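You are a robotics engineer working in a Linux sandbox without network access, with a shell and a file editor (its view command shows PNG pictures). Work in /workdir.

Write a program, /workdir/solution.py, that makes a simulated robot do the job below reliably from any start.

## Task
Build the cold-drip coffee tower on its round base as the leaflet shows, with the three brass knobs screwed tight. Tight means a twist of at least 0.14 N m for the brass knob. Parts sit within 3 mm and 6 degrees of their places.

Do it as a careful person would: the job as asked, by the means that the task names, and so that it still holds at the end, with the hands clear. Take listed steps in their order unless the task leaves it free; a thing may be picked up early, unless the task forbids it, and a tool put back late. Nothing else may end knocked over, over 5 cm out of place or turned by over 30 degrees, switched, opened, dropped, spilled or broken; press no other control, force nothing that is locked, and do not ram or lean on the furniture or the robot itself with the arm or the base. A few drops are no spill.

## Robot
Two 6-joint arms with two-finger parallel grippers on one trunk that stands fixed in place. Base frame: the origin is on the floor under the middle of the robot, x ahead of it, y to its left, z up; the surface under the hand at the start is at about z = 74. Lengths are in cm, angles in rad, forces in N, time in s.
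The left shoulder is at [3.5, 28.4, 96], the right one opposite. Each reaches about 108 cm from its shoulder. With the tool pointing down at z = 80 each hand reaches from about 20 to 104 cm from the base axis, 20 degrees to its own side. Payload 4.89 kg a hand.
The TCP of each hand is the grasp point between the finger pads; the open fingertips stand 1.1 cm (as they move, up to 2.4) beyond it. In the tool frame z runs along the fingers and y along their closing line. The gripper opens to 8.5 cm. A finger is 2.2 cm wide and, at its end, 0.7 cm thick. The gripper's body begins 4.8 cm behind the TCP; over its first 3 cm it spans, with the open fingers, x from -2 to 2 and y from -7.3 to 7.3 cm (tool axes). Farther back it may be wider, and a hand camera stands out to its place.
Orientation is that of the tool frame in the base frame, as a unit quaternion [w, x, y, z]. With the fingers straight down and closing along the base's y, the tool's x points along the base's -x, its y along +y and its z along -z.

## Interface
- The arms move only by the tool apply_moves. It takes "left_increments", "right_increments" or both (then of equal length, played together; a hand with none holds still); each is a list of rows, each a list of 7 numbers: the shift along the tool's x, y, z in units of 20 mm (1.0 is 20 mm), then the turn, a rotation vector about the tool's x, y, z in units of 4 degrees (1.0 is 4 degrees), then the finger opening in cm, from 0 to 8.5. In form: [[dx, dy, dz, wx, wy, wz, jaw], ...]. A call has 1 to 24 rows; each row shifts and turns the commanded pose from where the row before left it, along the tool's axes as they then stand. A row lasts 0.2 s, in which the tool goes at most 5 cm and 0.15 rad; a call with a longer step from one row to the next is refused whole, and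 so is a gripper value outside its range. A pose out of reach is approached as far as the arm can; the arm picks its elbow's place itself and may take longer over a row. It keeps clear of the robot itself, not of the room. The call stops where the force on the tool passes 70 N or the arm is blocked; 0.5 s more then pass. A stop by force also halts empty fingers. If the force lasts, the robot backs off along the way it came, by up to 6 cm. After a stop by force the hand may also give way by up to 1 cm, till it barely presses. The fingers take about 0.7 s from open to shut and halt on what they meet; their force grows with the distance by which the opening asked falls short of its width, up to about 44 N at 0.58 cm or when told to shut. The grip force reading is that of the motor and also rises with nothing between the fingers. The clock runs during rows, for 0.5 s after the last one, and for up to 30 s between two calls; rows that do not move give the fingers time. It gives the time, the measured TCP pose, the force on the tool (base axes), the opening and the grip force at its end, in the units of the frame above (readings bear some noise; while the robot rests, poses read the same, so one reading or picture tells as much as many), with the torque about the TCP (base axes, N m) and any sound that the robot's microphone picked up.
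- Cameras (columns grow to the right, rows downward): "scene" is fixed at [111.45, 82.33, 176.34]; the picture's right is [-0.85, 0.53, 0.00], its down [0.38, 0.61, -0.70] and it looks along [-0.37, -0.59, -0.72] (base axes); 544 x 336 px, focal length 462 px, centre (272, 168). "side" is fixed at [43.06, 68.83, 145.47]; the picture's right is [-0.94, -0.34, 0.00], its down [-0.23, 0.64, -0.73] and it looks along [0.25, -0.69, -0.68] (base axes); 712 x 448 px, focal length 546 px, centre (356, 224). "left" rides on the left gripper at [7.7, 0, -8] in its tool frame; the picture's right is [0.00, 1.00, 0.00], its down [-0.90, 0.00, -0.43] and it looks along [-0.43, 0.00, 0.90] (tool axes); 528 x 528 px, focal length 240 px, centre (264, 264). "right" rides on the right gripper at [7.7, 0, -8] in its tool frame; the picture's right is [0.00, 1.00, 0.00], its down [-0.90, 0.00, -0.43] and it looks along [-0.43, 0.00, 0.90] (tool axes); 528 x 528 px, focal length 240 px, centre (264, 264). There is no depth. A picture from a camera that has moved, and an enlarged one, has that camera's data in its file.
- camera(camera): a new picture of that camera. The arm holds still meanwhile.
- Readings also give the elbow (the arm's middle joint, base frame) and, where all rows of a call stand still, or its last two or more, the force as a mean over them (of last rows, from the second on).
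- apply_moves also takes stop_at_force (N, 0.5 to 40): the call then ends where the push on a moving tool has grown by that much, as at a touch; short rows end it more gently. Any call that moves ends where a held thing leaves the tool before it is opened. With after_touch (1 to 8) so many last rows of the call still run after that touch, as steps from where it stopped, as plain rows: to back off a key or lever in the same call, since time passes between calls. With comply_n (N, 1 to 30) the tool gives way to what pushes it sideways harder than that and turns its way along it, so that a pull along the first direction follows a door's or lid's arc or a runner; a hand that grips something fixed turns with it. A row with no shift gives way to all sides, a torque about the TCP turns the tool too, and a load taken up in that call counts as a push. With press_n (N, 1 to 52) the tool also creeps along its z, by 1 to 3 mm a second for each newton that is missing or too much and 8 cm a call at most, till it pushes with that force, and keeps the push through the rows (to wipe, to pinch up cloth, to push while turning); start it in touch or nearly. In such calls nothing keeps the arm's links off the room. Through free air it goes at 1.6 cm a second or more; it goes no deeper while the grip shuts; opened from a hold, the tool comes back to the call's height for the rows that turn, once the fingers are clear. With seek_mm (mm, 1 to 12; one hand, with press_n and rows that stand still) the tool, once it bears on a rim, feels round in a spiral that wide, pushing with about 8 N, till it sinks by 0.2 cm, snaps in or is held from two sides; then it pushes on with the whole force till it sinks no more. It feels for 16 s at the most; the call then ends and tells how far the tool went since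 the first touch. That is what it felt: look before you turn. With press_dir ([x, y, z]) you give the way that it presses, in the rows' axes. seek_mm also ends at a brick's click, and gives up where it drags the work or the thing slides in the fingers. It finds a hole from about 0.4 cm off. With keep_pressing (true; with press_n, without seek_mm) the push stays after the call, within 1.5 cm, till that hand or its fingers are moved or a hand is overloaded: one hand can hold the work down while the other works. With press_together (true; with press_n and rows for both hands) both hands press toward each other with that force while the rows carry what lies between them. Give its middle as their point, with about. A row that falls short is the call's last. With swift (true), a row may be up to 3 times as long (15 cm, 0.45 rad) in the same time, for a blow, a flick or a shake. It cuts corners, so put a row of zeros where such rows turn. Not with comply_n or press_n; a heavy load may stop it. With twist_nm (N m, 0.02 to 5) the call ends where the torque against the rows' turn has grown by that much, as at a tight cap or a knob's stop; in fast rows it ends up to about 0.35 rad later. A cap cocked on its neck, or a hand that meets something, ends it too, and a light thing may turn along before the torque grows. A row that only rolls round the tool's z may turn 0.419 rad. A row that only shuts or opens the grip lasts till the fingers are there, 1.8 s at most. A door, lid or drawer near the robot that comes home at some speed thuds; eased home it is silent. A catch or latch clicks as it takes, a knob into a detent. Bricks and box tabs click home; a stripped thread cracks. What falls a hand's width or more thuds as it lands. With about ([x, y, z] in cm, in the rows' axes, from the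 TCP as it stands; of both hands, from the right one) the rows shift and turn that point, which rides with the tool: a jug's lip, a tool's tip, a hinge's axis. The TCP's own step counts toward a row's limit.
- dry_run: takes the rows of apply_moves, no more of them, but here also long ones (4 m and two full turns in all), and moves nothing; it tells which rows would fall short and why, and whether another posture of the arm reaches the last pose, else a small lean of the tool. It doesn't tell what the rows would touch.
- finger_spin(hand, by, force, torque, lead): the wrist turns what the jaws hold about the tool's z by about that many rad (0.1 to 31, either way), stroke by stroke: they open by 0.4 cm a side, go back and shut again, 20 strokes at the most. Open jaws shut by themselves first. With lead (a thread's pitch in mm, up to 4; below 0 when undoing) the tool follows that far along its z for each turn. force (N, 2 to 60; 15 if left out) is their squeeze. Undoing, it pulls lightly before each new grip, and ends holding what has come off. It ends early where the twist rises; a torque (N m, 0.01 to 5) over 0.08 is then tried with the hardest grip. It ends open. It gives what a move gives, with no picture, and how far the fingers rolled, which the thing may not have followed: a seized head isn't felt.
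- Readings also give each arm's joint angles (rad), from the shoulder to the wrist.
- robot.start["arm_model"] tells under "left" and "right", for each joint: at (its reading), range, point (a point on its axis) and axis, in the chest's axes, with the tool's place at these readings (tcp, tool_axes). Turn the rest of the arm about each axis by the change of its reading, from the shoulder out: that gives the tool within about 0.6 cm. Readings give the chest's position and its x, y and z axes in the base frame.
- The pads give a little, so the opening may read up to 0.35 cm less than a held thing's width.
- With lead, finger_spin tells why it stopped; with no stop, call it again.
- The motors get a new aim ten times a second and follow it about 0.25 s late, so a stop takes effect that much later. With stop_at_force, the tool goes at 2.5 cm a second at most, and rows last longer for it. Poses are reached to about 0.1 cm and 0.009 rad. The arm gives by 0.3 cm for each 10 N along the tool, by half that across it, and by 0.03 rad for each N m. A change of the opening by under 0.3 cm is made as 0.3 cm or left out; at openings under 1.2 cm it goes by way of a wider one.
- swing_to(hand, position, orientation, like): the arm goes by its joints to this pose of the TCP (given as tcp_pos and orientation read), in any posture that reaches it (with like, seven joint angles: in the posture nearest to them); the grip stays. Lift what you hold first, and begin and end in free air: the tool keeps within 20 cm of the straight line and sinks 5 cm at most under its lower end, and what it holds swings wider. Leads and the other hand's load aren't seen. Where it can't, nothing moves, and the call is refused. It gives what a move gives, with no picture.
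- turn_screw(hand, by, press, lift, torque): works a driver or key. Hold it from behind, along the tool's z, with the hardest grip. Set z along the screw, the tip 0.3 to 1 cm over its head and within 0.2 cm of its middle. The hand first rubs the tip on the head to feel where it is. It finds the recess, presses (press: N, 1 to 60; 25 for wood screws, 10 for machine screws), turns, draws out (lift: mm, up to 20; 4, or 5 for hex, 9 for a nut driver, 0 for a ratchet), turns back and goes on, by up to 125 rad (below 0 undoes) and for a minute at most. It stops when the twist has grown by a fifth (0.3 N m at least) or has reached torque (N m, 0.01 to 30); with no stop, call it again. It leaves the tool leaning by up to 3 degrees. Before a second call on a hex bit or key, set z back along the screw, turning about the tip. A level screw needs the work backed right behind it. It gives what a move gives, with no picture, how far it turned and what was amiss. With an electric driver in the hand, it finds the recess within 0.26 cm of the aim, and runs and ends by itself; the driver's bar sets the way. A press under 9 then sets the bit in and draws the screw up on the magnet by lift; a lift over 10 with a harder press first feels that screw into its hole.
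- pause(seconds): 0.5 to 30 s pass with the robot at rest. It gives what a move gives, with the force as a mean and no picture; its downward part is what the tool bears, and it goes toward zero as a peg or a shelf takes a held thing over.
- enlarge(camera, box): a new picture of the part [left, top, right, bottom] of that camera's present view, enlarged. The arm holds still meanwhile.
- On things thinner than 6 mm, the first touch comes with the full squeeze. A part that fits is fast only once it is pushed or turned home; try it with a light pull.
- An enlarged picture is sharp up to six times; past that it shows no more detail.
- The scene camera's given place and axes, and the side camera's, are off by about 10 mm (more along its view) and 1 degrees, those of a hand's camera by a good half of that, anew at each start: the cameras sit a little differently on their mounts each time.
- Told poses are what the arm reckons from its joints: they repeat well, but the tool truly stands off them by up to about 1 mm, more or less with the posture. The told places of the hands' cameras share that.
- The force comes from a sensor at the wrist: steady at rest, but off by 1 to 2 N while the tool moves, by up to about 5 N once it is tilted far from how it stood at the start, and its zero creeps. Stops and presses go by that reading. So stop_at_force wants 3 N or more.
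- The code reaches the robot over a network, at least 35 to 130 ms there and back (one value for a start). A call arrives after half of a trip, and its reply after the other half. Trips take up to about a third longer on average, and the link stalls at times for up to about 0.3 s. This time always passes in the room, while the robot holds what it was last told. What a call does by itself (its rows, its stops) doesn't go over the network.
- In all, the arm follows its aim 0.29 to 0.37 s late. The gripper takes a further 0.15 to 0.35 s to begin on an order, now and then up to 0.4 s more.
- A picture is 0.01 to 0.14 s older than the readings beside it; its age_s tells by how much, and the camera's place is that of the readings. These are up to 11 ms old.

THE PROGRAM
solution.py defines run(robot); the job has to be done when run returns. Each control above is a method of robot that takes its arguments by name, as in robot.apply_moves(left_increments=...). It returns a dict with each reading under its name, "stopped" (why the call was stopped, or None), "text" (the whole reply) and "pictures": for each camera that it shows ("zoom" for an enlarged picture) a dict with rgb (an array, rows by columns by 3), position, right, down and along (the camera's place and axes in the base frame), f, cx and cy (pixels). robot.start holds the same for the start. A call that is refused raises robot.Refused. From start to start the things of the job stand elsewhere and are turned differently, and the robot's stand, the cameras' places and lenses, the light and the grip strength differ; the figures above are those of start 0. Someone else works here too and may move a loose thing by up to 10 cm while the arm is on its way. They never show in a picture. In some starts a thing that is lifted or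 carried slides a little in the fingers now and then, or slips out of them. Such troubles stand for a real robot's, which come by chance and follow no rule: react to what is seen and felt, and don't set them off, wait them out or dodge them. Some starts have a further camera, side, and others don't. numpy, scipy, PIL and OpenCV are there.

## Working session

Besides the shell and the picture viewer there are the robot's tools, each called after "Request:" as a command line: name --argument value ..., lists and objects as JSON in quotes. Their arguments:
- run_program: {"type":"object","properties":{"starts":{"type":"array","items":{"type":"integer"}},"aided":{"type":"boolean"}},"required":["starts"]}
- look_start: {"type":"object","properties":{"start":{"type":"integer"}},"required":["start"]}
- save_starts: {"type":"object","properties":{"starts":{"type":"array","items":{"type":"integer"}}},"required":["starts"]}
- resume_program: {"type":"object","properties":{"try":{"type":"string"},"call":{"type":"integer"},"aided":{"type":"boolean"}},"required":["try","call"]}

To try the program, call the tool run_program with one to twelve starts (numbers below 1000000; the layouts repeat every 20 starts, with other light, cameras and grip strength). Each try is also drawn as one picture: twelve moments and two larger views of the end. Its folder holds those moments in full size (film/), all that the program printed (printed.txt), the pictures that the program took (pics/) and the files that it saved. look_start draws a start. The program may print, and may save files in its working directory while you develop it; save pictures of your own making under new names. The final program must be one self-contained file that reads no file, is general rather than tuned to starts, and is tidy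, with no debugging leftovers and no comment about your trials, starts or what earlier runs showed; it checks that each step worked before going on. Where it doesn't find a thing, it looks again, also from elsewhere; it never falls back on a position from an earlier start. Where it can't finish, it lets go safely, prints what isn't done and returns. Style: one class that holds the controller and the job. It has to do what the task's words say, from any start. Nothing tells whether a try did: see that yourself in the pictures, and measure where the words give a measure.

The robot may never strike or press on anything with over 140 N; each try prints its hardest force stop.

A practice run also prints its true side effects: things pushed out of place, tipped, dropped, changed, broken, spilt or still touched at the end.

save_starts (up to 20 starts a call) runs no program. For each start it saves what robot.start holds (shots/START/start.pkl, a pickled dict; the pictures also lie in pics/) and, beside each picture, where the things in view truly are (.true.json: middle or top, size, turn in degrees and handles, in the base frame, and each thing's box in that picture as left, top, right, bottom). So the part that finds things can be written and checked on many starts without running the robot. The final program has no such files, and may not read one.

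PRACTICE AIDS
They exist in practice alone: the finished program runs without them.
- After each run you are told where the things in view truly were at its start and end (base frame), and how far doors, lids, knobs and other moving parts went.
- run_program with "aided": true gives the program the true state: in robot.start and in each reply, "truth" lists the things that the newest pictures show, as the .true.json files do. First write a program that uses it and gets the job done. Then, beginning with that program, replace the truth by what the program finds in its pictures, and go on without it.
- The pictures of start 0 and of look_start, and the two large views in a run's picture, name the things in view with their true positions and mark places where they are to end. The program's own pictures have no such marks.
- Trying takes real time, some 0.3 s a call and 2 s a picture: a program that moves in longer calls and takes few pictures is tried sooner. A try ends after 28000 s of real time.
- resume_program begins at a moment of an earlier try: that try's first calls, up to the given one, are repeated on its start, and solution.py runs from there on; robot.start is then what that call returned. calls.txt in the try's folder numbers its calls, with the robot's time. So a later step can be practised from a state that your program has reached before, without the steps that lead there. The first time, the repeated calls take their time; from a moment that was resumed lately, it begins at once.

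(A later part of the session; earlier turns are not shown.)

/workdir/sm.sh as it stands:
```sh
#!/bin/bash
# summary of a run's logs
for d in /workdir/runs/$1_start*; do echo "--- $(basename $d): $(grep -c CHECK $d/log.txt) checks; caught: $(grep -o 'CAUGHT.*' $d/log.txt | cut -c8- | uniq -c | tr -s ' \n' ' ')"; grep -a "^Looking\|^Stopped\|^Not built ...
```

Request:
run_program --starts '[406,407,408,409,410,411,412,413,414,415,416,417]'

```text
start 406: the program ran to its end; ended at 1286 s after 665 calls; force stops 0; side effects: none; picture: runs/027_start406/film.png
truly, at the start (base frame, cm): tower base middle [68.2, -17.4, 75.2], turned -105.0 degrees; long post middle [65.9, 14.6, 83.2], turned -93.0 degrees; long post middle [65.6, 8.6, 83.2], turned -93.0 degrees; long post middle [65.3, 2.6, 83.2], turned -93.0 degrees; short post middle [59.9, 14.9, 82.4], turned -93.0 degrees; short post middle [59.6, 8.9, 82.4], turned -93.0 degrees; short post middle [59.3, 2.9, 82.4], turned -93.0 degrees; middle shelf middle [88.7, 5.3, 76.3], turned -126.0 degrees; top shelf middle [76.2, -45.6, 75.8], turned 136.0 degrees; cork coaster middle [85.2, -16.5, 74.6], turned 133.0 degrees; drip carafe middle [57.2, -32.9, 77.6], turned -102.0 degrees; funnel lid middle [48.8, -31.2, 74.9], turned -120.0 degrees; brew cylinder middle [56.1, -43.3, 78.3], turned -102.0 degrees; coffee basket middle [65.0, -63.3, 77.3], turned 168.0 degrees; shower disk middle [48.9, -40.8, 74.8], turned 76.0 degrees; water flask middle [58.1, -53.2, 79.0], turned -102.0 degrees
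truly, at the end (base frame, cm): tower base middle [68.2, -17.4, 75.2], turned -105.0 degrees; long post middle [74.2, -19.0, 82.6], turned -106.0 degrees; long post middle [63.8, -21.8, 82.6], turned -45.0 degrees; long post middle [66.6, -11.4, 82.6], turned -75.0 degrees; short post middle [72.6, -13.0, 95.7], turned -139.0 degrees; short post middle [69.8, -23.4, 95.7], turned -79.0 degrees; short post middle [62.2, -15.8, 95.7], turned -19.0 degrees; middle shelf middle [68.2, -17.4, 89.6], turned -165.0 degrees; top shelf middle [68.2, -17.4, 100.5], turned -165.0 degrees; cork coaster middle [68.1, -17.4, 76.6], turned 119.0 degrees; drip carafe middle [68.3, -17.4, 80.8], turned -117.0 degrees; funnel lid middle [68.3, -17.4, 84.7], turned -115.0 degrees; brew cylinder middle [68.3, -17.4, 91.0], turned -57.0 degrees; coffee basket middle [68.2, -17.4, 93.1], turned -167.0 degrees; shower disk middle [68.2, -17.3, 96.6], turned 82.0 degrees; water flask middle [68.2, -17.4, 104.0], turned -78.0 degrees

start 407: the program ran to its end; ended at 1751 s after 745 calls; force stops 0; side effects: none; picture: runs/027_start407/film.png
truly, at the start (base frame, cm): tower base middle [74.4, 3.6, 75.2], turned -96.0 degrees; long post middle [63.8, 31.2, 83.2], turned -99.0 degrees; long post middle [62.8, 25.3, 83.2], turned -99.0 degrees; long post middle [61.9, 19.4, 83.2], turned -99.0 degrees; short post middle [57.9, 32.2, 82.4], turned -99.0 degrees; short post middle [56.9, 26.3, 82.4], turned -99.0 degrees; short post middle [55.9, 20.4, 82.4], turned -99.0 degrees; middle shelf middle [87.5, 27.0, 76.3], turned -44.0 degrees; top shelf middle [80.7, -36.8, 75.6], turned 152.0 degrees; cork coaster middle [94.4, 19.1, 74.6], turned 152.0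 degrees; drip carafe middle [54.0, -22.8, 77.6], turned -168.0 degrees; funnel lid middle [56.7, -12.0, 74.9], turned 66.0 degrees; brew cylinder middle [56.8, -2.8, 78.3], turned -24.0 degrees; coffee basket middle [55.8, -32.0, 77.3], turned 14.0 degrees; shower disk middle [63.2, -40.5, 74.8], turned 48.0 degrees; water flask middle [64.0, -23.2, 79.0], turned -8.0 degrees
truly, at the end (base frame, cm): tower base middle [74.4, 3.6, 75.2], turned -96.0 degrees; long post middle [71.9, 9.3, 82.6], turned -156.0 degrees; long post middle [80.6, 3.0, 82.6], turned -96.0 degrees; long post middle [70.8, -1.4, 82.6], turned -35.0 degrees; short post middle [78.1, 8.7, 95.7], turned -130.0 degrees; short post middle [77.0, -2.0, 95.7], turned -70.0 degrees; short post middle [68.3, 4.2, 95.7], turned -9.0 degrees; middle shelf middle [74.4, 3.6, 89.6], turned -36.0 degrees; top shelf middle [74.4, 3.6, 100.5], turned -156.0 degrees; cork coaster middle [74.4, 3.7, 76.6], turned 166.0 degrees; drip carafe middle [74.5, 3.6, 80.8], turned -173.0 degrees; funnel lid middle [74.6, 3.7, 84.7], turned 122.0 degrees; brew cylinder middle [74.4, 3.6, 91.0], turned -29.0 degrees; coffee basket middle [74.5, 3.5, 93.1], turned 29.0 degrees; shower disk middle [74.4, 3.5, 96.6], turned 63.0 degrees; water flask middle [74.4, 3.6, 104.0], turned -13.0 degrees

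start 408: the program ran to its end; ended at 2196 s after 1010 calls; force stops 0; side effects: none; picture: runs/027_start408/film.png
truly, at the start (base frame, cm): tower base middle [76.6, -5.2, 75.2], turned -94.0 degrees; long post middle [70.9, 31.8, 83.2], turned -72.0 degrees; long post middle [72.7, 26.1, 83.2], turned -72.0 degrees; long post middle [74.6, 20.4, 83.2], turned -72.0 degrees; short post middle [65.2, 29.9, 82.4], turned -72.0 degrees; short post middle [67.0, 24.2, 82.4], turned -72.0 degrees; short post middle [68.9, 18.5, 82.4], turned -72.0 degrees; middle shelf middle [90.8, 15.7, 76.1], turned 48.0 degrees; top shelf middle [78.5, -34.2, 76.1], turned -63.0 degrees; cork coaster middle [88.3, 10.3, 74.6], turned -175.0 degrees; drip carafe middle [63.2, -18.6, 77.6], turned -102.0 degrees; funnel lid middle [51.9, -37.4, 74.9], turned 133.0 degrees; brew cylinder middle [61.8, -26.6, 78.3], turned -14.0 degrees; coffee basket middle [53.6, -17.2, 77.3], turned -165.0 degrees; shower disk middle [59.5, -51.4, 74.8], turned 139.0 degrees; water flask middle [60.7, -37.6, 79.0], turned 179.0 degrees
truly, at the end (base frame, cm): tower base middle [76.6, -5.2, 75.2], turned -94.0 degrees; long post middle [82.7, -5.6, 82.6], turned -94.0 degrees; long post middle [73.1, -10.3, 82.6], turned -34.0 degrees; long post middle [73.8, 0.4, 82.6], turned -64.0 degrees; short post middle [80.0, 0.0, 95.7], turned -128.0 degrees; short post middle [79.3, -10.7, 95.7], turned -68.0 degrees; short post middle [70.4, -4.7, 95.7], turned -8.0 degrees; middle shelf middle [76.6, -5.2, 89.6], turned -34.0 degrees; top shelf middle [76.6, -5.2, 100.5], turned -34.0 degrees; cork coaster middle [76.6, -5.1, 76.6], turned -178.0 degrees; drip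 carafe middle [76.6, -5.1, 80.8], turned -112.0 degrees; funnel lid middle [76.6, -5.1, 84.7], turned 110.0 degrees; brew cylinder middle [76.6, -5.2, 91.0], turned -18.0 degrees; coffee basket middle [76.5, -5.3, 93.1], turned -149.0 degrees; shower disk middle [76.6, -5.3, 96.6], turned 155.0 degrees; water flask middle [76.5, -5.1, 104.0], turned -164.0 degrees

start 409: the program ran to its end; ended at 1064 s after 643 calls; force stops 0; side effects: dt top is still touched; picture: runs/027_start409/film.png
truly, at the start (base frame, cm): tower base middle [68.4, 7.6, 75.2], turned -92.0 degrees; long post middle [63.3, 37.6, 83.2], turned -93.0 degrees; long post middle [62.9, 31.6, 83.2], turned -93.0 degrees; long post middle [62.6, 25.6, 83.2], turned -93.0 degrees; short post middle [57.3, 38.0, 82.4], turned -93.0 degrees; short post middle [56.9, 32.0, 82.4], turned -93.0 degrees; short post middle [56.6, 26.0, 82.4], turned -93.0 degrees; middle shelf middle [76.6, 43.4, 74.7], turned -91.0 degrees; top shelf middle [85.7, -20.9, 76.3], turned 81.0 degrees; cork coaster middle [87.2, -6.9, 74.6], turned 0.0 degrees; drip carafe middle [67.8, -8.1, 77.6], turned -83.0 degrees; funnel lid middle [53.6, -15.0, 74.9], turned -127.0 degrees; brew cylinder middle [57.6, -45.4, 78.3], turned 9.0 degrees; coffee basket middle [66.1, -40.1, 77.3], turned -18.0 degrees; shower disk middle [51.1, -26.3, 74.8], turned 172.0 degrees; water flask middle [59.4, -25.9, 79.0], turned -28.0 degrees
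truly, at the end (base frame, cm): tower base middle [68.4, 7.6, 75.2], turned -92.0 degrees; long post middle [74.6, 7.3, 82.6], turned -92.0 degrees; long post middle [65.1, 2.3, 82.6], turned -122.0 degrees; long post middle [65.6, 13.0, 82.6], turned -63.0 degrees; short post middle [71.2, 2.0, 95.8], turned -153.0 degrees; short post middle [62.2, 7.7, 95.8], turned -3.0 degrees; short post middle [71.8, 12.7, 95.8], turned -34.0 degrees; middle shelf middle [68.4, 7.5, 89.6], turned -153.0 degrees; top shelf middle [68.4, 7.5, 101.1], turned 86.0 degrees; cork coaster middle [68.4, 7.6, 76.6], turned -22.0 degrees; drip carafe middle [68.4, 7.5, 80.8], turned -86.0 degrees; funnel lid middle [68.5, 7.5, 84.7], turned -129.0 degrees; brew cylinder middle [68.4, 7.6, 91.0], turned 26.0 degrees; coffee basket middle [68.4, 7.5, 93.1], turned -1.0 degrees; shower disk middle [68.4, 7.5, 96.6], turned 170.0 degrees; water flask middle [59.4, -25.9, 79.0], turned -28.0 degrees
ended: too many catches

start 410: the program ran to its end; ended at 1276 s after 685 calls; force stops 0; side effects: none; picture: runs/027_start410/film.png
truly, at the start (base frame, cm): tower base middle [61.1, -7.7, 75.2], turned -80.0 degrees; long post middle [56.2, 23.8, 83.2], turned -99.0 degrees; long post middle [55.3, 17.9, 83.2], turned -99.0 degrees; long post middle [54.4, 11.9, 83.2], turned -99.0 degrees; short post middle [50.3, 24.7, 82.4], turned -99.0 degrees; short post middle [49.4, 18.8, 82.4], turned -99.0 degrees; short post middle [48.5, 12.8, 82.4], turned -99.0 degrees; middle shelf middle [74.7, 13.6, 75.9], turned -168.0 degrees; top shelf middle [80.3, -27.1, 76.3], turned -72.0 degrees; cork coaster middle [82.7, -7.4, 74.6], turned -153.0 degrees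; drip carafe middle [57.6, -25.4, 77.6], turned -81.0 degrees; funnel lid middle [48.9, -24.0, 74.9], turned 99.0 degrees; brew cylinder middle [66.7, -33.7, 78.3], turned -82.0 degrees; coffee basket middle [74.6, -44.0, 77.3], turned 110.0 degrees; shower disk middle [49.9, -43.5, 74.8], turned -155.0 degrees; water flask middle [61.6, -62.9, 79.0], turned 36.0 degrees
truly, at the end (base frame, cm): tower base middle [61.1, -7.7, 75.2], turned -80.0 degrees; long post middle [59.0, -13.5, 82.6], turned -111.0 degrees; long post middle [57.1, -2.9, 82.6], turned -50.0 degrees; long post middle [67.2, -6.6, 82.6], turned 12.0 degrees; short post middle [65.0, -12.4, 95.7], turned -54.0 degrees; short post middle [55.0, -8.7, 95.7], turned 6.0 degrees; short post middle [63.2, -1.8, 95.7], turned -24.0 degrees; middle shelf middle [61.1, -7.6, 89.6], turned 160.0 degrees; top shelf middle [61.1, -7.6, 100.5], turned -20.0 degrees; cork coaster middle [61.1, -7.7, 76.6], turned -163.0 degrees; drip carafe middle [61.0, -7.7, 80.8], turned -72.0 degrees; funnel lid middle [61.0, -7.7, 84.7], turned 110.0 degrees; brew cylinder middle [61.1, -7.6, 91.0], turned -53.0 degrees; coffee basket middle [61.2, -7.5, 93.1], turned 140.0 degrees; shower disk middle [61.2, -7.5, 96.6], turned -125.0 degrees; water flask middle [61.1, -7.7, 104.0], turned 86.0 degrees

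start 411: the program ran to its end; ended at 618 s after 447 calls; force stops 1, the hardest at 80 N; side effects: dt long2 is still touched; picture: runs/027_start411/film.png
truly, at the start (base frame, cm): tower base middle [68.8, -0.2, 75.2], turned 94.0 degrees; long post middle [54.0, 27.5, 83.2], turned -83.0 degrees; long post middle [54.6, 21.6, 83.2], turned -83.0 degrees; long post middle [55.3, 15.6, 83.2], turned -83.0 degrees; short post middle [48.0, 26.8, 82.4], turned -83.0 degrees; short post middle [48.7, 20.9, 82.4], turned -83.0 degrees; short post middle [49.4, 14.9, 82.4], turned -83.0 degrees; middle shelf middle [76.2, 30.5, 76.0], turned -90.0 degrees; top shelf middle [87.0, -27.9, 75.9], turned 163.0 degrees; cork coaster middle [85.9, 17.3, 74.6], turned 109.0 degrees; drip carafe middle [71.2, -14.0, 77.6], turned -175.0 degrees; funnel lid middle [51.0, -20.4, 74.9], turned 166.0 degrees; brew cylinder middle [72.7, -51.8, 78.3], turned -71.0 degrees; coffee basket middle [55.3, -10.3, 77.3], turned -43.0 degrees; shower disk middle [63.4, -45.3, 74.8], turned 51.0 degrees; water flask middle [61.7, -30.3, 79.0], turned 79.0 degrees
truly, at the end (base frame, cm): tower base middle [68.8, -0.2, 75.2], turned 94.0 degrees; long post middle [53.9, 27.9, 83.2], turned -83.0 degrees; long post middle [54.6, 21.9, 83.2], turned -83.0 degrees; long post middle [71.5, 5.4, 82.7], turned -26.0 degrees; short post middle [48.0, 27.1, 82.4], turned -83.0 degrees; short post middle [48.7, 21.2, 82.4], turned -83.0 degrees; short post middle [49.4, 15.3, 82.4], turned -83.0 degrees; middle shelf middle [76.2, 30.5, 76.0], turned -90.0 degrees; top shelf middle [87.0, -27.9, 75.9], turned 163.0 degrees; cork coaster middle [68.8, -0.2,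 76.6], turned 113.0 degrees; drip carafe middle [68.8, -0.2, 80.8], turned -171.0 degrees; funnel lid middle [68.9, -0.2, 84.7], turned 171.0 degrees; brew cylinder middle [72.7, -51.8, 78.3], turned -71.0 degrees; coffee basket middle [55.3, -10.3, 77.3], turned -43.0 degrees; shower disk middle [63.4, -45.3, 74.8], turned 51.0 degrees; water flask middle [61.7, -30.3, 79.0], turned 79.0 degrees
ended: too many catches

start 412: the program ran to its end; ended at 1285 s after 678 calls; force stops 0; side effects: none; picture: runs/027_start412/film.png
truly, at the start (base frame, cm): tower base middle [68.5, -3.8, 75.2], turned -93.0 degrees; long post middle [59.8, 31.3, 83.2], turned -98.0 degrees; long post middle [59.0, 25.3, 83.2], turned -98.0 degrees; long post middle [58.2, 19.4, 83.2], turned -98.0 degrees; short post middle [53.9, 32.1, 82.4], turned -98.0 degrees; short post middle [53.1, 26.1, 82.4], turned -98.0 degrees; short post middle [52.2, 20.2, 82.4], turned -98.0 degrees; middle shelf middle [81.7, 16.1, 76.1], turned -2.0 degrees; top shelf middle [73.5, -28.3, 76.3], turned -31.0 degrees; cork coaster middle [85.5, -2.3, 74.6], turned -16.0 degrees; drip carafe middle [84.8, -11.6, 77.6], turned 168.0 degrees; funnel lid middle [50.7, -14.8, 74.9], turned 91.0 degrees; brew cylinder middle [56.4, -25.2, 78.3], turned 171.0 degrees; coffee basket middle [60.7, -43.1, 77.3], turned 35.0 degrees; shower disk middle [52.5, -35.0, 74.8], turned -101.0 degrees; water flask middle [69.2, -47.3, 79.0], turned -22.0 degrees
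truly, at the end (base frame, cm): tower base middle [68.5, -3.8, 75.2], turned -93.0 degrees; long post middle [74.7, -4.1, 82.6], turned -92.0 degrees; long post middle [65.1, -9.0, 82.6], turned -125.0 degrees; long post middle [65.7, 1.7, 82.6], turned -64.0 degrees; short post middle [71.2, -9.3, 95.7], turned -157.0 degrees; short post middle [62.3, -3.4, 95.7], turned -7.0 degrees; short post middle [71.8, 1.4, 95.7], turned -37.0 degrees; middle shelf middle [68.4, -3.8, 89.6], turned -33.0 degrees; top shelf middle [68.4, -3.8, 100.5], turned -33.0 degrees; cork coaster middle [68.5, -3.8, 76.6], turned -39.0 degrees; drip carafe middle [68.5, -3.8, 80.8], turned 166.0 degrees; funnel lid middle [68.6, -3.8, 84.7], turned 108.0 degrees; brew cylinder middle [68.4, -3.7, 91.0], turned 167.0 degrees; coffee basket middle [68.5, -3.7, 93.1], turned 51.0 degrees; shower disk middle [68.5, -3.7, 96.6], turned -85.0 degrees; water flask middle [68.4, -3.8, 104.0], turned -3.0 degrees

start 413: the program ran to its end; ended at 1319 s after 647 calls; force stops 0; side effects: none; picture: runs/027_start413/film.png
truly, at the start (base frame, cm): tower base middle [58.4, 4.1, 75.2], turned -98.0 degrees; long post middle [58.0, 33.7, 83.2], turned -91.0 degrees; long post middle [57.9, 27.7, 83.2], turned -91.0 degrees; long post middle [57.8, 21.7, 83.2], turned -91.0 degrees; short post middle [52.0, 33.8, 82.4], turned -91.0 degrees; short post middle [51.9, 27.8, 82.4], turned -91.0 degrees; short post middle [51.8, 21.8, 82.4], turned -91.0 degrees; middle shelf middle [77.2, 28.1, 76.0], turned 152.0 degrees; top shelf middle [80.0, -13.2, 76.3], turned -94.0 degrees; cork coaster middle [85.3, 5.7, 74.6], turned -28.0 degrees; drip carafe middle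 [59.3, -11.5, 77.6], turned -80.0 degrees; funnel lid middle [45.1, -19.8, 74.9], turned 170.0 degrees; brew cylinder middle [61.8, -30.2, 78.3], turned -117.0 degrees; coffee basket middle [53.5, -22.2, 77.3], turned -65.0 degrees; shower disk middle [50.9, -34.3, 74.8], turned -153.0 degrees; water flask middle [70.0, -36.2, 79.0], turned 5.0 degrees
truly, at the end (base frame, cm): tower base middle [58.4, 4.1, 75.2], turned -98.0 degrees; long post middle [64.5, 3.3, 82.6], turned -100.0 degrees; long post middle [54.6, -0.7, 82.6], turned -39.0 degrees; long post middle [56.1, 9.9, 82.6], turned -67.0 degrees; short post middle [62.2, 9.0, 95.7], turned -42.0 degrees; short post middle [60.7, -1.6, 95.7], turned -72.0 degrees; short post middle [52.3, 5.0, 95.7], turned -12.0 degrees; middle shelf middle [58.4, 4.2, 89.6], turned 142.0 degrees; top shelf middle [58.4, 4.2, 100.5], turned -38.0 degrees; cork coaster middle [58.5, 4.1, 76.6], turned -36.0 degrees; drip carafe middle [58.5, 4.2, 80.8], turned -68.0 degrees; funnel lid middle [58.5, 4.2, 84.7], turned -179.0 degrees; brew cylinder middle [58.5, 4.1, 91.0], turned -85.0 degrees; coffee basket middle [58.4, 4.1, 93.1], turned -53.0 degrees; shower disk middle [58.4, 4.0, 96.6], turned -121.0 degrees; water flask middle [58.4, 4.2, 104.0], turned 37.0 degrees

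start 414: the program ran to its end; ended at 1110 s after 579 calls; force stops 0; side effects: dt shower on the floor; picture: runs/027_start414/film.png
truly, at the start (base frame, cm): tower base middle [67.9, -16.2, 75.2], turned -94.0 degrees; long post middle [56.8, 22.1, 83.2], turned -90.0 degrees; long post middle [56.8, 16.1, 83.2], turned -90.0 degrees; long post middle [56.8, 10.1, 83.2], turned -90.0 degrees; short post middle [50.8, 22.1, 82.4], turned -90.0 degrees; short post middle [50.8, 16.1, 82.4], turned -90.0 degrees; short post middle [50.8, 10.1, 82.4], turned -90.0 degrees; middle shelf middle [75.3, 19.0, 76.3], turned -68.0 degrees; top shelf middle [79.8, -38.7, 75.9], turned -1.0 degrees; cork coaster middle [85.5, -18.1, 74.6], turned -169.0 degrees; drip carafe middle [58.3, -30.8, 77.6], turned 125.0 degrees; funnel lid middle [52.0, -19.8, 74.9], turned 155.0 degrees; brew cylinder middle [70.2, -57.6, 78.3], turned 78.0 degrees; coffee basket middle [49.2, -28.0, 77.3], turned -86.0 degrees; shower disk middle [49.5, -42.7, 74.8], turned -127.0 degrees; water flask middle [62.9, -44.0, 79.0], turned -100.0 degrees
truly, at the end (base frame, cm): tower base middle [67.9, -16.2, 75.2], turned -94.0 degrees; long post middle [74.1, -16.6, 82.6], turned -94.0 degrees; long post middle [64.4, -21.4, 82.6], turned 56.0 degrees; long post middle [65.2, -10.7, 82.6], turned -64.0 degrees; short post middle [71.3, -6.2, 75.0], turned 58.0 degrees; short post middle [70.6, -21.8, 95.7], turned -64.0 degrees; short post middle [61.7, -15.8, 95.7], turned -4.0 degrees; middle shelf middle [67.9, -16.2, 89.6], turned -94.0 degrees; top shelf middle [79.8, -38.7, 75.9], turned -1.0 degrees; cork coaster middle [67.9, -16.1, 76.6], turned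 -173.0 degrees; drip carafe middle [68.0, -16.2, 80.8], turned 144.0 degrees; funnel lid middle [68.0, -16.3, 84.7], turned -148.0 degrees; brew cylinder middle [67.8, -16.3, 91.0], turned 94.0 degrees; coffee basket middle [67.8, -16.4, 93.1], turned -75.0 degrees; shower disk middle [-237.8, -4.6, 2.5], turned 98.0 degrees; water flask middle [62.9, -44.0, 79.0], turned -100.0 degrees

start 415: the program ran to its end; ended at 1391 s after 717 calls; force stops 0; side effects: none; picture: runs/027_start415/film.png
truly, at the start (base frame, cm): tower base middle [73.2, -0.4, 75.2], turned -96.0 degrees; long post middle [71.3, 31.3, 83.2], turned -115.0 degrees; long post middle [68.8, 25.8, 83.2], turned -115.0 degrees; long post middle [66.3, 20.4, 83.2], turned -115.0 degrees; short post middle [65.9, 33.8, 82.4], turned -115.0 degrees; short post middle [63.4, 28.3, 82.4], turned -115.0 degrees; short post middle [60.8, 22.9, 82.4], turned -115.0 degrees; middle shelf middle [92.3, 24.3, 75.9], turned -81.0 degrees; top shelf middle [91.6, -32.1, 75.6], turned 131.0 degrees; cork coaster middle [96.1, 4.0, 74.6], turned -108.0 degrees; drip carafe middle [69.6, -16.7, 77.6], turned -175.0 degrees; funnel lid middle [56.9, -2.7, 74.9], turned -116.0 degrees; brew cylinder middle [57.2, -38.1, 78.3], turned 54.0 degrees; coffee basket middle [49.1, -24.8, 77.3], turned -38.0 degrees; shower disk middle [53.2, -50.7, 74.8], turned 11.0 degrees; water flask middle [72.0, -41.2, 79.0], turned 137.0 degrees
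truly, at the end (base frame, cm): tower base middle [73.2, -0.4, 75.2], turned -96.0 degrees; long post middle [70.7, 5.2, 82.6], turned 115.0 degrees; long post middle [69.6, -5.5, 82.6], turned 144.0 degrees; long post middle [79.4, -1.1, 82.6], turned -97.0 degrees; short post middle [67.0, 0.2, 95.7], turned 170.0 degrees; short post middle [75.7, -6.1, 95.7], turned 110.0 degrees; short post middle [76.8, 4.6, 95.7], turned -130.0 degrees; middle shelf middle [73.2, -0.4, 89.6], turned -156.0 degrees; top shelf middle [73.2, -0.4, 100.5], turned -156.0 degrees; cork coaster middle [73.2, -0.4, 76.6], turned -114.0 degrees; drip carafe middle [73.3, -0.4, 80.8], turned 179.0 degrees; funnel lid middle [73.3, -0.4, 84.7], turned -121.0 degrees; brew cylinder middle [73.2, -0.5, 91.0], turned 67.0 degrees; coffee basket middle [73.2, -0.5, 93.1], turned -24.0 degrees; shower disk middle [73.2, -0.5, 96.6], turned 25.0 degrees; water flask middle [73.2, -0.4, 104.0], turned 138.0 degrees

start 416: the program ran to its end; ended at 1387 s after 687 calls; force stops 0; side effects: none; picture: runs/027_start416/film.png
truly, at the start (base frame, cm): tower base middle [72.9, 12.0, 75.2], turned -81.0 degrees; long post middle [59.6, 41.5, 83.2], turned -81.0 degrees; long post middle [60.5, 35.6, 83.2], turned -81.0 degrees; long post middle [61.4, 29.7, 83.2], turned -81.0 degrees; short post middle [53.7, 40.6, 82.4], turned -81.0 degrees; short post middle [54.6, 34.7, 82.4], turned -81.0 degrees; short post middle [55.5, 28.8, 82.4], turned -81.0 degrees; middle shelf middle [76.4, 40.6, 76.0], turned 134.0 degrees; top shelf middle [90.3, -7.5, 75.9], turned 8.0 degrees; cork coaster middle [86.6, 23.8, 74.6], turned 67.0 degrees; drip carafe middle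 [73.8, -6.4, 77.6], turned -85.0 degrees; funnel lid middle [63.9, -3.2, 74.9], turned -173.0 degrees; brew cylinder middle [57.3, 14.0, 78.3], turned -165.0 degrees; coffee basket middle [63.2, -15.4, 77.3], turned 107.0 degrees; shower disk middle [70.0, -28.3, 74.8], turned -72.0 degrees; water flask middle [83.9, -31.0, 79.0], turned 140.0 degrees
truly, at the end (base frame, cm): tower base middle [72.9, 12.0, 75.2], turned -81.0 degrees; long post middle [70.6, 6.2, 82.6], turned -112.0 degrees; long post middle [69.0, 16.8, 82.6], turned -52.0 degrees; long post middle [79.0, 12.9, 82.6], turned 8.0 degrees; short post middle [76.7, 7.1, 95.7], turned -56.0 degrees; short post middle [66.7, 11.1, 95.7], turned 4.0 degrees; short post middle [75.2, 17.8, 95.7], turned -25.0 degrees; middle shelf middle [72.9, 12.0, 89.6], turned 98.0 degrees; top shelf middle [72.9, 12.0, 100.5], turned 98.0 degrees; cork coaster middle [72.9, 11.9, 76.6], turned 56.0 degrees; drip carafe middle [73.0, 11.9, 80.8], turned -77.0 degrees; funnel lid middle [73.0, 11.9, 84.7], turned -164.0 degrees; brew cylinder middle [72.8, 12.0, 91.0], turned -137.0 degrees; coffee basket middle [72.9, 12.1, 93.1], turned 116.0 degrees; shower disk middle [72.9, 12.1, 96.6], turned -5.0 degrees; water flask middle [72.8, 12.0, 104.0], turned 168.0 degrees

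start 417: the program ran to its end; ended at 2279 s after 697 calls; force stops 0; side effects: none; picture: runs/027_start417/film.png
truly, at the start (base frame, cm): tower base middle [68.0, -2.9, 75.2], turned -92.0 degrees; long post middle [58.6, 27.9, 83.2], turned -99.0 degrees; long post middle [57.6, 22.0, 83.2], turned -99.0 degrees; long post middle [56.7, 16.0, 83.2], turned -99.0 degrees; short post middle [52.6, 28.8, 82.4], turned -99.0 degrees; short post middle [51.7, 22.9, 82.4], turned -99.0 degrees; short post middle [50.8, 17.0, 82.4], turned -99.0 degrees; middle shelf middle [83.4, 26.1, 76.1], turned -95.0 degrees; top shelf middle [82.3, -22.7, 76.0], turned 178.0 degrees; cork coaster middle [88.9, 9.0, 74.6], turned -172.0 degrees; drip carafe middle [84.3, -1.2, 77.6], turned -58.0 degrees; funnel lid middle [62.1, -32.3, 74.9], turned 22.0 degrees; brew cylinder middle [62.2, -20.8, 78.3], turned 53.0 degrees; coffee basket middle [52.4, -36.1, 77.3], turned -7.0 degrees; shower disk middle [75.3, -38.0, 74.8], turned -164.0 degrees; water flask middle [53.8, -53.0, 79.0], turned 101.0 degrees
truly, at the end (base frame, cm): tower base middle [68.0, -2.9, 75.2], turned -92.0 degrees; long post middle [65.1, 2.5, 82.6], turned -152.0 degrees; long post middle [64.6, -8.2, 82.6], turned -122.0 degrees; long post middle [74.2, -3.2, 82.6], turned -2.0 degrees; short post middle [52.6, 28.8, 82.4], turned -99.0 degrees; short post middle [51.7, 22.9, 82.4], turned -99.0 degrees; short post middle [50.8, 17.0, 82.4], turned -99.0 degrees; middle shelf middle [68.0, -2.9, 89.6], turned -92.0 degrees; top shelf middle [77.2, 46.5, 74.7], turned -173.0 degrees; cork coaster middle [68.0, -2.9, 76.6], turned 167.0 degrees; drip carafe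 middle [68.1, -3.0, 80.8], turned -60.0 degrees; brew cylinder middle [62.2, -19.3, 78.3], turned 91.0 degrees; coffee basket middle [52.4, -36.1, 77.3], turned -7.0 degrees; shower disk middle [75.3, -38.0, 74.8], turned -164.0 degrees; water flask middle [53.8, -53.0, 79.0], turned 101.0 degrees; valve stem middle [56.3, 32.5, 81.1], turned -99.0 degrees
```

```bash
cd /workdir && ./sm.sh 027 14
```

```text
--- 027_start406: 20 checks; caught:  1 knob 
The tower is built and its knobs are tight.
calls 665 real 2971 s cpu 133
--- 027_start407: 20 checks; caught: 
    SLID hand long post q0.77 mm[ 2.4 -0.2 -1.1] r[ 0.   0.3 -0. ]
    SLID hand knob q0.80 mm[ 1.2 -0.4 -1.8] r[-0. -5. -0.]
    SLID hand knob q0.89 mm[ 0.9  0.  -1.4] r[-0. -2. -0.]
The tower is built and its knobs are tight.
calls 745 real 4726 s cpu 159
--- 027_start408: 20 checks; caught:  1 flask 
Looking again: the knob slipped out of the fingers.
Looking again: the carafe is not where it was.
    SLID hand long post q0.84 mm[ 0.6 -0.1 -2.7] r[-0.1 -0.3  0. ]
    SLID hand short post q0.88 mm[ 1.3 -0.4 -2.5] r[-0.  -0.2 -0. ]
    SLID hand short post q0.82 mm[ 1.6 -0.1 -3. ] r[-0.  -0.5  0. ]
    SLID hand short post q0.83 mm[-0.1 -0.4 -3.3] r[ 0.   0.3 -0. ]
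Looking again: the top shelf slipped out of the fingers.
    SLID hand knob q0.90 mm[ 0.9 -0.1 -2.4] r[-0.   0.4 -0. ]
    SLID hand knob q0.84 mm[ 0.4 -0.1 -1.7] r[ 0.   6.3 -0. ]
The tower is built and its knobs are tight.
calls 1010 real 4447 s cpu 275
--- 027_start409: 13 checks; caught:  17 top shelf 
Looking again: the carafe is not where it was.
Looking again: the carafe slipped out of the fingers.
    SLID hand top shelf q0.95 mm[0.2 0.  0.1] r[ 0.  -5.4 -0. ]
ended: too many catches
calls 643 real 2336 s cpu 240
--- 027_start410: 20 checks; caught:  4 flask lid 
    SLID hand knob q0.87 mm[ 0.2  0.6 -1.2] r[-0.  -2.1 -0. ]
    SLID hand flask lid q0.81 mm[ 0.2  0.2 -0.6] r[ 0.   2.1 -0. ]
The tower is built and its knobs are tight.
calls 685 real 3054 s cpu 142
--- 027_start411: 3 checks; caught:  17 long post 
    SLID hand long post q0.83 mm[ -0.6  -0.3 -12.7] r[ 0.  -0.5  0. ]
    SLID hand long post q0.72 mm[ -0.1  -0.3 -14.9] r[-0.   0.1  0. ]
    SLID hand long post q0.64 mm[ -2.4  -0.2 -14.9] r[-0.   2.8 -0. ]
    SLID hand long post q0.61 mm[ 0.6  0.  -1.7] r[-0.1 -2.2 -0. ]
    SLID hand long post q0.45 mm[ -0.9  -0.1 -10.3] r[-0.   7.3 -0. ]
    SLID hand long post q0.61 mm[ -0.1  -0.2 -11. ] r[ 0.1  0.  -0. ]
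Looking again: the left arm was stopped on its way.
    SLID hand long post q0.75 mm[  0.2  -0.3 -13.6] r[-0.  -0.6  0. ]
ended: too many catches
calls 447 real 1366 s cpu 62
--- 027_start412: 20 checks; caught: 
    SLID hand brew cylinder q0.66 mm[ 0.4  0.2 -2.6] r[0.1 0.  0. ]
Looking again: the flask is not where it was.
The tower is built and its knobs are tight.
calls 678 real 2910 s cpu 156
--- 027_start413: 20 checks; caught: 
    SLID hand short post q0.87 mm[ 1.  -0.  -2.8] r[ 0.1 -0.2  0. ]
    SLID hand knob q0.82 mm[ 2.2  0.4 -2. ] r[ 0. -0.  0.]
The tower is built and its knobs are tight.
calls 647 real 3078 s cpu 131
--- 027_start414: 13 checks; caught: 
    SLID hand funnel q0.69 mm[ 0.6 -0.6  1.2] r[-0.   2.5 -0. ]
Looking again: the long post has left its place.
    SLID hand brew cylinder q0.63 mm[ 0.9  0.1 -2.8] r[ 0.2 -0.   0. ]
Looking again: the shower disk slipped out of the fingers.
    SLID hand shower disk q0.57 mm[-1.7  0.1  1.9] r[-0.  -0.5 -0. ]
    SLID hand short post q0.92 mm[ 0.9 -0.5  5.4] r[-0.1  0.3 -0. ]
Looking again: the short post slipped out of the fingers.
Stopped: row 1 steps farther than a row can; nothing moved.
Not built in: short post, top shelf, knob, knob, knob, flask, valve stem, flask lid.
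calls 578 real 1975 s cpu 270
--- 027_start415: 20 checks; caught:  1 flask 
    SLID hand middle shelf q0.96 mm[-0.8 -0.7  0.3] r[0.1 0.2 2.9]
    SLID hand short post q0.94 mm[-0.3 -0.   2.8] r[-0.  -0.1 -0. ]
    SLID hand knob q0.89 mm[ 0.9  0.7 -1.6] r[0.  3.3 0. ]
    SLID hand knob q0.90 mm[ 1.  -0.2 -4.5] r[-0.  -1.4 -0. ]
Looking again: the flask slipped out of the fingers.
The tower is built and its knobs are tight.
calls 717 real 3040 s cpu 155
--- 027_start416: 20 checks; caught: 
    SLID hand carafe q0.68 mm[ 1.5 -0.2 -2.5] r[ 0.  -0.1 -0. ]
    SLID hand brew cylinder q0.68 mm[ 0.9 -0.5 -2.6] r[-0.1 -0.3 -0. ]
    SLID hand short post q0.93 mm[ 1.7 -0.1 -1.9] r[ 0.1  0.6 -0.1]
    SLID hand knob q0.94 mm[ 1.  -0.5 -2.4] r[-0.  -1.6 -0. ]
    SLID hand flask q0.66 mm[ 1.5 -0.5 -2.3] r[ 0.1 -0.3 -0. ]
    SLID hand flask lid q0.73 mm[ 2.8 -0.5 -2.2] r[ 0.   1.6 -0. ]
The tower is built and its knobs are tight.
calls 687 real 3250 s cpu 133
--- 027_start417: 7 checks; caught: 
Looking again: the brew cylinder was not found.
Stopped: the brew cylinder is nowhere to be seen.
Not built in: brew cylinder, basket, shower disk, short post, short post, short post, top shelf, knob, knob, knob, flask, valve stem, flask lid.
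calls 697 real 6318 s cpu 3403
```

```bash
cd /workdir && head -8 runs/027_start411/log.txt | cut -c1-420; awk '/^== long post/{n++} n>=1' runs/027_start411/log.txt | grep -av "joint base" | cut -c1-170 | head -60
```

```text
calib left [68.81 -0.22 74.  ] 0.92
calib right [68.87 -0.36 74.  ] 0.82
identify [3, 5, 7, 9, 11, 13] middl[76.1 30.5]0.58 knob[55.6  6.8]0.55 showe[ 63.5 -45.5]0.52 top s[ 87.  -27.8]0.43 knob[65. 16.]0.42 funne[ 51.  -20.7]0.41 knob[54.4  1.9]0.41 brew [ 73.  -52.1]0.32 coast[85.9 17.4]0.31 MISSING ['carafe', 'basket', 'flask', 'flask lid'] flask[ 78. -36.]0.29 baske[ 55. -10.]0.29 caraf[ 71. -14.]0.25
identify [34, 36, 38] flask[ 77.4 -36.1]0.69 MISSING ['carafe', 'basket', 'flask'] flask[ 76. -30.]0.06 baske[ 78. -43.]0.04 flask[ 74. -41.]0.04
identify [40, 42, 44] baske[ 55.3 -10.3]0.83 MISSING ['carafe', 'flask'] caraf[57. -6.]0.09 flask[ 56. -15.]0.04
identify [47, 49, 51] caraf[ 71.2 -14. ]0.64 MISSING ['flask'] flask[ 71. -20.]0.03 flask[ 66. -15.]0.03
identify [54, 56, 58] flask[ 61.8 -30.3]0.56 MISSING [] 
== coaster #59 t145 cpu27 left grade 16.3 pick [85.9 17.4 76.4] lean [ 0. -0.] yaw -20 goal [68.9 -0.4 76. ] axis [0. 0. 1.] lean [0. 0.] yaw -16
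== long post #129 t245 cpu32 left grade 15.6 pick [55.3 15.6 89. ] lean [0. 0.] yaw -83 goal [71.5  5.4 75.3] axis [-0. -0.  1.] lean [ 0. -0.] yaw -26
      fit long post [131] q0.93 d[-0.11  1.17 -0.  ] r[-0. -0. -0.]
      fit long post [134] q0.97 d[-0.14  0.09 -0.  ] r[-0. -0. -0.]
      gap 2.00 F[0.0, -0.5, 0.0]
      joint long post [139, 140] q0.83 d[ 0.33 -0.25  0.08] r[-0.1 -0.1 -0. ] 0.77
    SLID hand long post q0.83 mm[ -0.6  -0.3 -12.7] r[ 0.  -0.5  0. ]
      joint long post [142, 143] q0.67 d[-0.15  0.17 -0.47] r[ 0.1  0.1 -0. ] 0.77
         hand long post q0.67 mm[ 0.  -0.   0.5] r[-0.   0.1  0. ]
   #148 apply_ {'stop_at_force': 5.0} z88.44 F[0.5, -0.5, 0.3] gap2.00 stopped in row 7 ( 
      over seat 1.33 CAUGHT long post
      joint long post [150, 151] q0.72 d[-0.    0.11 -0.18] r[ 0.1  0.1 -0. ] 0.77
         hand long post q0.72 mm[-0.2 -0.   0.6] r[-0.1  0.3  0. ]
   #156 apply_ {'stop_at_force': 5.0} z88.45 F[-0.4, -0.4, 0.1] gap2.00 stopped in row 8 ( 
      over seat 1.27 CAUGHT long post
      joint long post [158, 159] q0.71 d[ 0.11  0.05 -0.04] r[ 0.1 -0.  -0. ] 0.79
         hand long post q0.71 mm[ 0.   0.  -0.1] r[-0.1 -0.2  0. ]
   #164 apply_ {'stop_at_force': 5.0} z88.45 F[0.4, -0.5, 0.3] gap2.00 stopped in row 8 ( 
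      over seat 1.30 CAUGHT long post
      joint long post [166, 167] q0.72 d[ 0.38 -0.26  0.  ] r[-0.1 -0.2 -0. ] 0.76
    SLID hand long post q0.72 mm[ -0.1  -0.3 -14.9] r[-0.   0.1  0. ]
      joint long post [169, 170] q0.66 d[-0.31 -0.05 -0.1 ] r[0. 0. 0.] 0.73
         hand long post q0.66 mm[ 0.2 -0.2  0.1] r[-0.  0. -0.]
      joint long post [172, 173] q0.60 d[-0.28  0.06  0.03] r[-0.  -0.2  0. ] 0.75
         hand long post q0.60 mm[ 0.5 -0.1 -0. ] r[-0.  -0.2 -0. ]
      joint long post [175, 176] q0.59 d[0.43 0.01 0.02] r[-0.  -0.2 -0. ] 0.77
         hand long post q0.59 mm[-0.1  0.1 -0. ] r[-0.  -0.2  0. ]
   #181 apply_ {'stop_at_force': 5.0} z86.38 F[0.5, -1.4, 1.7] gap2.00 stopped in row 14  
      over seat 0.70 CAUGHT long post
      joint long post [183, 184] q0.64 d[ 0.2  -0.16 -0.24] r[-0. -0.  0.] 0.77
    SLID hand long post q0.64 mm[ -2.4  -0.2 -14.9] r[-0.   2.8 -0. ]
      joint long post [186, 187] q0.56 d[ 0.48 -0.26  0.12] r[-0.2 -0.4  0. ] 0.78
         hand long post q0.56 mm[ 0.1 -0.  -0.1] r[-0.  -0.4 -0. ]
      joint long post [189, 190] q0.58 d[ 0.01 -0.04 -0.17] r[-0. -0.  0.] 0.77
         hand long post q0.58 mm[ 0.  -0.   0.2] r[-0. -0. -0.]
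   #195 apply_ {'stop_at_force': 5.0} z85.48 F[0.0, -0.9, 0.8] gap2.00 stopped in row 7 ( 
      over seat 1.31 CAUGHT long post
      joint long post [197, 198] q0.60 d[0.08 0.01 0.  ] r[ 0. -0. -0.] 0.79
         hand long post q0.60 mm[-0.6  0.1 -0. ] r[-0.  -0.2  0. ]
      joint long post [200, 201] q0.59 d[-0.08  0.1  -0.27] r[ 0.  -0.1  0. ] 0.79
         hand long post q0.59 mm[0.2 0.  0.3] r[-0. -0. -0.]
   #206 apply_ {'stop_at_force': 5.0} z85.48 F[4.2, 0.3, -1.3] gap2.00 stopped in row 9 ( 
      over seat 1.25 CAUGHT long post
      joint long post [208, 209] q0.60 d[ 0.28 -0.13 -0.16] r[-0.  -0.1  0. ] 0.78
         hand long post q0.60 mm[-0.3 -0.1  0.4] r[-0.  -0.2 -0. ]
   #211 apply_ {'stop_at_force': 5.0} z85.47 F[2.2, 1.3, 0.0] gap2.00 stopped in row 11  
      over seat 1.21 CAUGHT long post
      joint long post [213, 214] q0.63 d[ 0.22 -0.09 -0.27] r[-0.  -0.1  0. ] 0.77
         hand long post q0.63 mm[ 0.1 -0.1  0.4] r[-0.1 -0.4 -0. ]
   #219 apply_ {'stop_at_force': 5.0} z85.48 F[1.2, 0.9, 0.2] gap2.00 stopped in row 10  
      over seat 1.19 CAUGHT long post
      joint long post [221, 222] q0.63 d[ 0.41 -0.11  0.13] r[-0.1 -0.2  0. ] 0.78
         hand long post q0.63 mm[ 0.3  0.3 -0.1] r[-0.  -0.4  0. ]
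   #227 apply_ {'stop_at_force': 5.0} z85.49 F[2.1, -2.4, -0.4] gap2.00 stopped in row 10  
      over seat 1.19 CAUGHT long post
      joint long post [229, 230] q0.63 d[ 0.01 -0.03 -0.13] r[0. 0. 0.] 0.80
         hand long post q0.63 mm[ 0.1 -0.1  0.3] r[ 0.   0.1 -0. ]
   #233 apply_ {'stop_at_force': 5.0} z85.48 F[2.1, -2.8, -0.5] gap2.00 stopped in row 8 ( 
      over seat 1.19 CAUGHT long post
      joint long post [235, 236] q0.63 d[ 0.25 -0.17 -0.11] r[-0.1 -0.2  0. ] 0.76
         hand long post q0.63 mm[-0.3 -0.  -0.1] r[ 0.  -0.7 -0. ]
```

```bash
cd /workdir && awk '/^== short post/{n++} n>=1' runs/027_start409/log.txt | grep -av "joint mid\|fit top" | cut -c1-150 | head -100
```

```text
== short post #382 t663 cpu95 left grade 16.0 pick [56.4 25.9 86.3] lean [0. 0.] yaw -93 goal [71.6 12.9 89.2] axis [-0.  0.  1.] lean [-0. -0.] yaw -
      fit short post [384] q0.92 d[1.26 0.68 0.  ] r[-0.   0.   0.5]
      fit short post [387] q0.94 d[-0.01 -0.16 -0.  ] r[-0.   0.  -0.3]
      gap 2.01 F[1.1, -0.3, 0.1]
      joint short post [393, 394] q0.89 d[0.16 0.11 0.34] r[-0.  -0.2  0. ] 0.88
         hand short post q0.89 mm[ 0.9  0.3 -1.1] r[-0.1 -0.6 -0. ]
      joint short post [396, 397] q0.91 d[0.1  0.12 0.16] r[ 0.1 -0.   0. ] 0.90
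         hand short post q0.91 mm[-0.   0.1 -0.2] r[-0.1  0.  -0. ]
      over seat 0.45 
   #403 apply_ {'stop_at_force': 5.0} z99.64 F[0.1, 0.1, 0.0] gap2.01 stopped in row 7 ( 
      over seat 0.08 
      release over seat 0.08
      joint short post [406, 407] q0.83 d[-0.09 -0.07  0.42] r[ 0.2 -0.2  0.4] 0.92
   CHECK short post q0.83 mm[ 0.41  0.29 -0.02] lean 0.0 
== short post #407 t699 cpu99 left grade 16.6 pick [56.8 31.9 86.3] lean [0. 0.] yaw -93 goal [62.1  7.8 89.3] axis [-0.  0.  1.] lean [-0. -0.] yaw -
      fit short post [409] q0.95 d[1.07 0.48 0.  ] r[-0.   0.   0.6]
      fit short post [412] q0.95 d[ 0.18  0.03 -0.  ] r[-0.   0.  -0.2]
      gap 2.01 F[0.3, -0.7, -0.8]
      joint short post [419, 420] q0.92 d[-0.03  0.04  0.55] r[-0.  -0.1  0. ] 0.90
         hand short post q0.92 mm[ 0.9  0.  -1.3] r[ 0.  -0.3 -0. ]
      joint short post [422, 423] q0.93 d[ 0.42  0.35 -2.07] r[ 0.1 -0.2  0. ] 0.91
         hand short post q0.93 mm[-0.1  0.3  2.1] r[-0.1 -0.2 -0. ]
      over seat 0.43 
   #428 apply_ {'stop_at_force': 5.0} z99.79 F[0.4, -0.1, 0.3] gap2.01 stopped in row 6 ( 
      over seat 0.08 
      release over seat 0.08
      joint short post [431, 432] q0.90 d[-0.09 -0.37  0.48] r[ 0.1 -0.  -0. ] 0.90
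   CHECK short post q0.90 mm[-0.21  0.09  0.33] lean 0.0 
== short post #432 t739 cpu104 left grade 16.1 pick [57.1 37.8 86.3] lean [0. 0.] yaw -3 goal [71.1  2.  89.2] axis [-0. -0.  1.] lean [ 0. -0.] yaw -
      fit short post [434] q0.92 d[0.54 0.11 0.  ] r[-0.   0.   0.2]
      fit short post [437] q0.96 d[0.24 0.26 0.  ] r[-0.   0.   0.1]
      gap 2.01 F[0.5, -0.6, -0.6]
      joint short post [444, 445] q0.91 d[ 0.07 -0.19  0.09] r[-0.  -0.1 -0. ] 0.90
         hand short post q0.91 mm[-0.2 -0.4 -0.8] r[-0.1 -0.4  0. ]
      joint short post [447, 448] q0.90 d[ 0.33  0.16 -0.36] r[ 0.1 -0.  -0. ] 0.92
         hand short post q0.90 mm[-0.1  0.3  0.4] r[-0.  0.  0.]
      over seat 0.46 
   #454 apply_ {'stop_at_force': 5.0} z99.66 F[0.5, -0.2, -0.1] gap2.01 stopped in row 6 ( 
      over seat 0.06 
      release over seat 0.06
      joint short post [457, 458] q0.86 d[0.4  0.05 0.11] r[-0.1 -0.2  0. ] 0.93
   CHECK short post q0.86 mm[-0.2   0.35  0.09] lean 0.0 
      joint brew cylinder [461, 462] q0.79 d[ 0.21  0.18 -0.04] r[ 0.6 -0.  -0. ] 0.90
   inspect brew cylinder q0.79 mm[-0.35  0.73  0.54] lean 0.0 
      joint brew cylinder [463, 464] q0.80 d[-0.04 -0.67  0.08] r[ 0. -0. -0.] 
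      joint basket [463, 464] q0.72 d[-0.36 -0.52  0.33] r[-0.1  0.2  0. ] 0.80
   inspect basket q0.72 mm[-0.1  -0.03 -0.48] lean 0.0 
      joint basket [465, 466] q0.72 d[ 0.25  0.15 -0.  ] r[0. 0. 0.] 
      joint shower disk [465, 466] q0.92 d[ 0.12 -0.32  0.41] r[-0.  -0.5 -0. ] 0.72
   inspect shower disk q0.92 mm[-0.02 -0.14  0.86] lean 0.0 
      joint short post [467, 468] q0.82 d[ 0.01  0.25 -0.02] r[-0.1 -0.1 -0.5] 0.88
   inspect short post q0.82 mm[-0.16 -0.03  0.42] lean 0.0 
      joint short post [469, 470] q0.86 d[ 0.54 -0.19  0.29] r[-0.3 -0.1 -0.1] 0.89
   inspect short post q0.86 mm[-0.28  1.13  0.17] lean 0.0 
      joint short post [471, 472] q0.81 d[0.28 0.87 0.45] r[ 0.2 -0.2  0.7] 0.89
   inspect short post q0.81 mm[-0.52  0.46 -0.01] lean 0.0 
      fit short post [474] q0.90 d[-0.72  0.08 -0.01] r[ 0.  -0.  -0.1]
      fit short post [474] q0.93 d[-0.33  0.9   0.  ] r[ 0.   0.  -0.1]
      fit short post [474] q0.93 d[-0.89 -0.1  -0.  ] r[ 0.  -0.  -0.4]
== top shelf #474 t797 cpu114 right grade 17.3 pick [ 84.5 -15.8  78. ] lean [1. 1.] yaw 11 goal [68.3  7.5 99.9] axis [0. 0. 1.] lean [0. 0.] yaw 18
      gap 5.85 F[0.0, 0.5, 0.2]
      joint short post [485, 486] q0.84 d[ 0.83 -0.27 -0.12] r[ 0.   0.  -0.2] 0.82 0.82
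      joint top shelf [485, 486] q0.91 d[ 0.06  0.07 -0.26] r[ 0.  -0.   0.1] 0.84 0.82 0.84
         hand top shelf q0.91 mm[ 0.2 -0.9 -0.3] r[0.6 0.  0.3]
      joint short post [488, 489] q0.90 d[-0.03 -0.61 -0.06] r[-0.  0. -0.] 0.87 0.82
      joint top shelf [488, 489] q0.95 d[-0.59  0.44  0.05] r[ 0.1  0.  -0. ] 0.90 0.87 0.83
         hand top shelf q0.95 mm[ 0.4  0.6 -0.1] r[-0.1  0.   0. ]
      over seat 1.50 
      joint short post [495, 496] q0.92 d[ 1.07 -0.71 -0.15] r[-0.  -0.  -0.2] 0.86 0.52
      joint top shelf [495, 496] q0.96 d[-0.16 -0.04 -0.33] r[ 0.1  0.  -0. ] 0.92 0.85 0.52
         hand top shelf q0.96 mm[-0.3 -0.4  0.1] r[-0.  -0.  -0.1]
      joint short post [497, 498] q0.92 d[ 0.95 -0.78 -0.04] r[ 0.   0.  -0.2] 0.85 0.49
      joint top shelf [497, 498] q0.96 d[ 0.03  0.02 -0.02] r[ 0. -0.  0.] 0.89 0.83 0.50
         hand top shelf q0.96 mm[0. 0. 0.] r[-0. -0. -0.]
   #503 apply_ {'stop_at_force': 5.0} z102.66 F[-0.5, -0.2, 0.7] gap5.85 stopped in row 15  
      over seat 0.78 CAUGHT top shelf
      joint short post [504, 505] q0.87 d[ 0.45 -0.   -0.02] r[-0. -0.  0.] 0.78 0.64
      joint top shelf [504, 505] q0.95 d[-0.05 -0.01 -0.12] r[ 0.  -0.1  0. ] 0.96 0.79 0.72
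    SLID hand top shelf q0.95 mm[0.2 0.  0.1] r[ 0.  -5.4 -0. ]
      joint short post [507, 508] q0.92 d[ 0.29 -0.65 -0.07] r[ 0. -0. -0.] 0.86 0.61
      joint top shelf [507, 508] q0.95 d[-0.11 -0.03 -0.07] r[ 0.  -0.1 -0. ] 0.90 0.84 0.76
         hand top shelf q0.95 mm[-0.1 -0.1 -0.2] r[-0.1 -0.  -0.1]
      joint short post [510, 511] q0.93 d[ 0.48 -0.37 -0.01] r[-0.  0.  0.] 0.90 0.83
      joint top shelf [510, 511] q0.96 d[-0.15  0.1   0.13] r[-0.   0.1  0. ] 0.92 0.90 0.83
         hand top shelf q0.96 mm[ 0.1  0.1 -0.1] r[ 0.   0.1 -0. ]
   #514 apply_ {'stop_at_force': 5.0} z102.99 F[-0.3, -0.3, 0.0] gap5.85 stopped in row 8 ( 
      over seat 1.18 CAUGHT top shelf
      joint short post [515, 516] q0.94 d[ 0.46 -0.2   0.01] r[-0.  0. -0.] 0.85 0.93
      joint top shelf [515, 516] q0.95 d[-0.13 -0.03 -0.18] r[ 0. -0. -0.] 0.92 0.87 0.93
         hand top shelf q0.95 mm[ 0.  -0.1 -0. ] r[-0.  -0.5 -0.1]
      joint short post [518, 519] q0.93 d[ 0.49 -0.36  0.07] r[-0.  0.  0.] 0.91 0.73
      joint top shelf [518, 519] q0.95 d[-0.14 -0.02 -0.28] r[ 0. -0.  0.] 0.93 0.91 0.77
         hand top shelf q0.95 mm[0.3 0.1 0. ] r[0.1 0.1 0. ]
   #521 apply_ {'stop_at_force': 5.0} z102.97 F[0.2, -0.1, 0.3] gap5.85 stopped in row 9 ( 
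      over seat 1.18 CAUGHT top shelf
      joint short post [522, 523] q0.93 d[ 0.45 -0.17  0.07] r[-0.  0.  0.] 0.88 0.82
      joint top shelf [522, 523] q0.95 d[-0.02  0.02 -0.26] r[ 0. -0.  0.] 0.92 0.88 0.82
         hand top shelf q0.95 mm[-0.4 -0.  -0.1] r[ 0.  -0.2  0. ]
      joint short post [525, 526] q0.93 d[ 0.25 -0.28  0.  ] r[-0.  0.  0.] 0.91 0.76
      joint top shelf [525, 526] q0.95 d[-0.18 -0.04 -0.17] r[ 0.  0. -0.] 0.92 0.90 0.79
```

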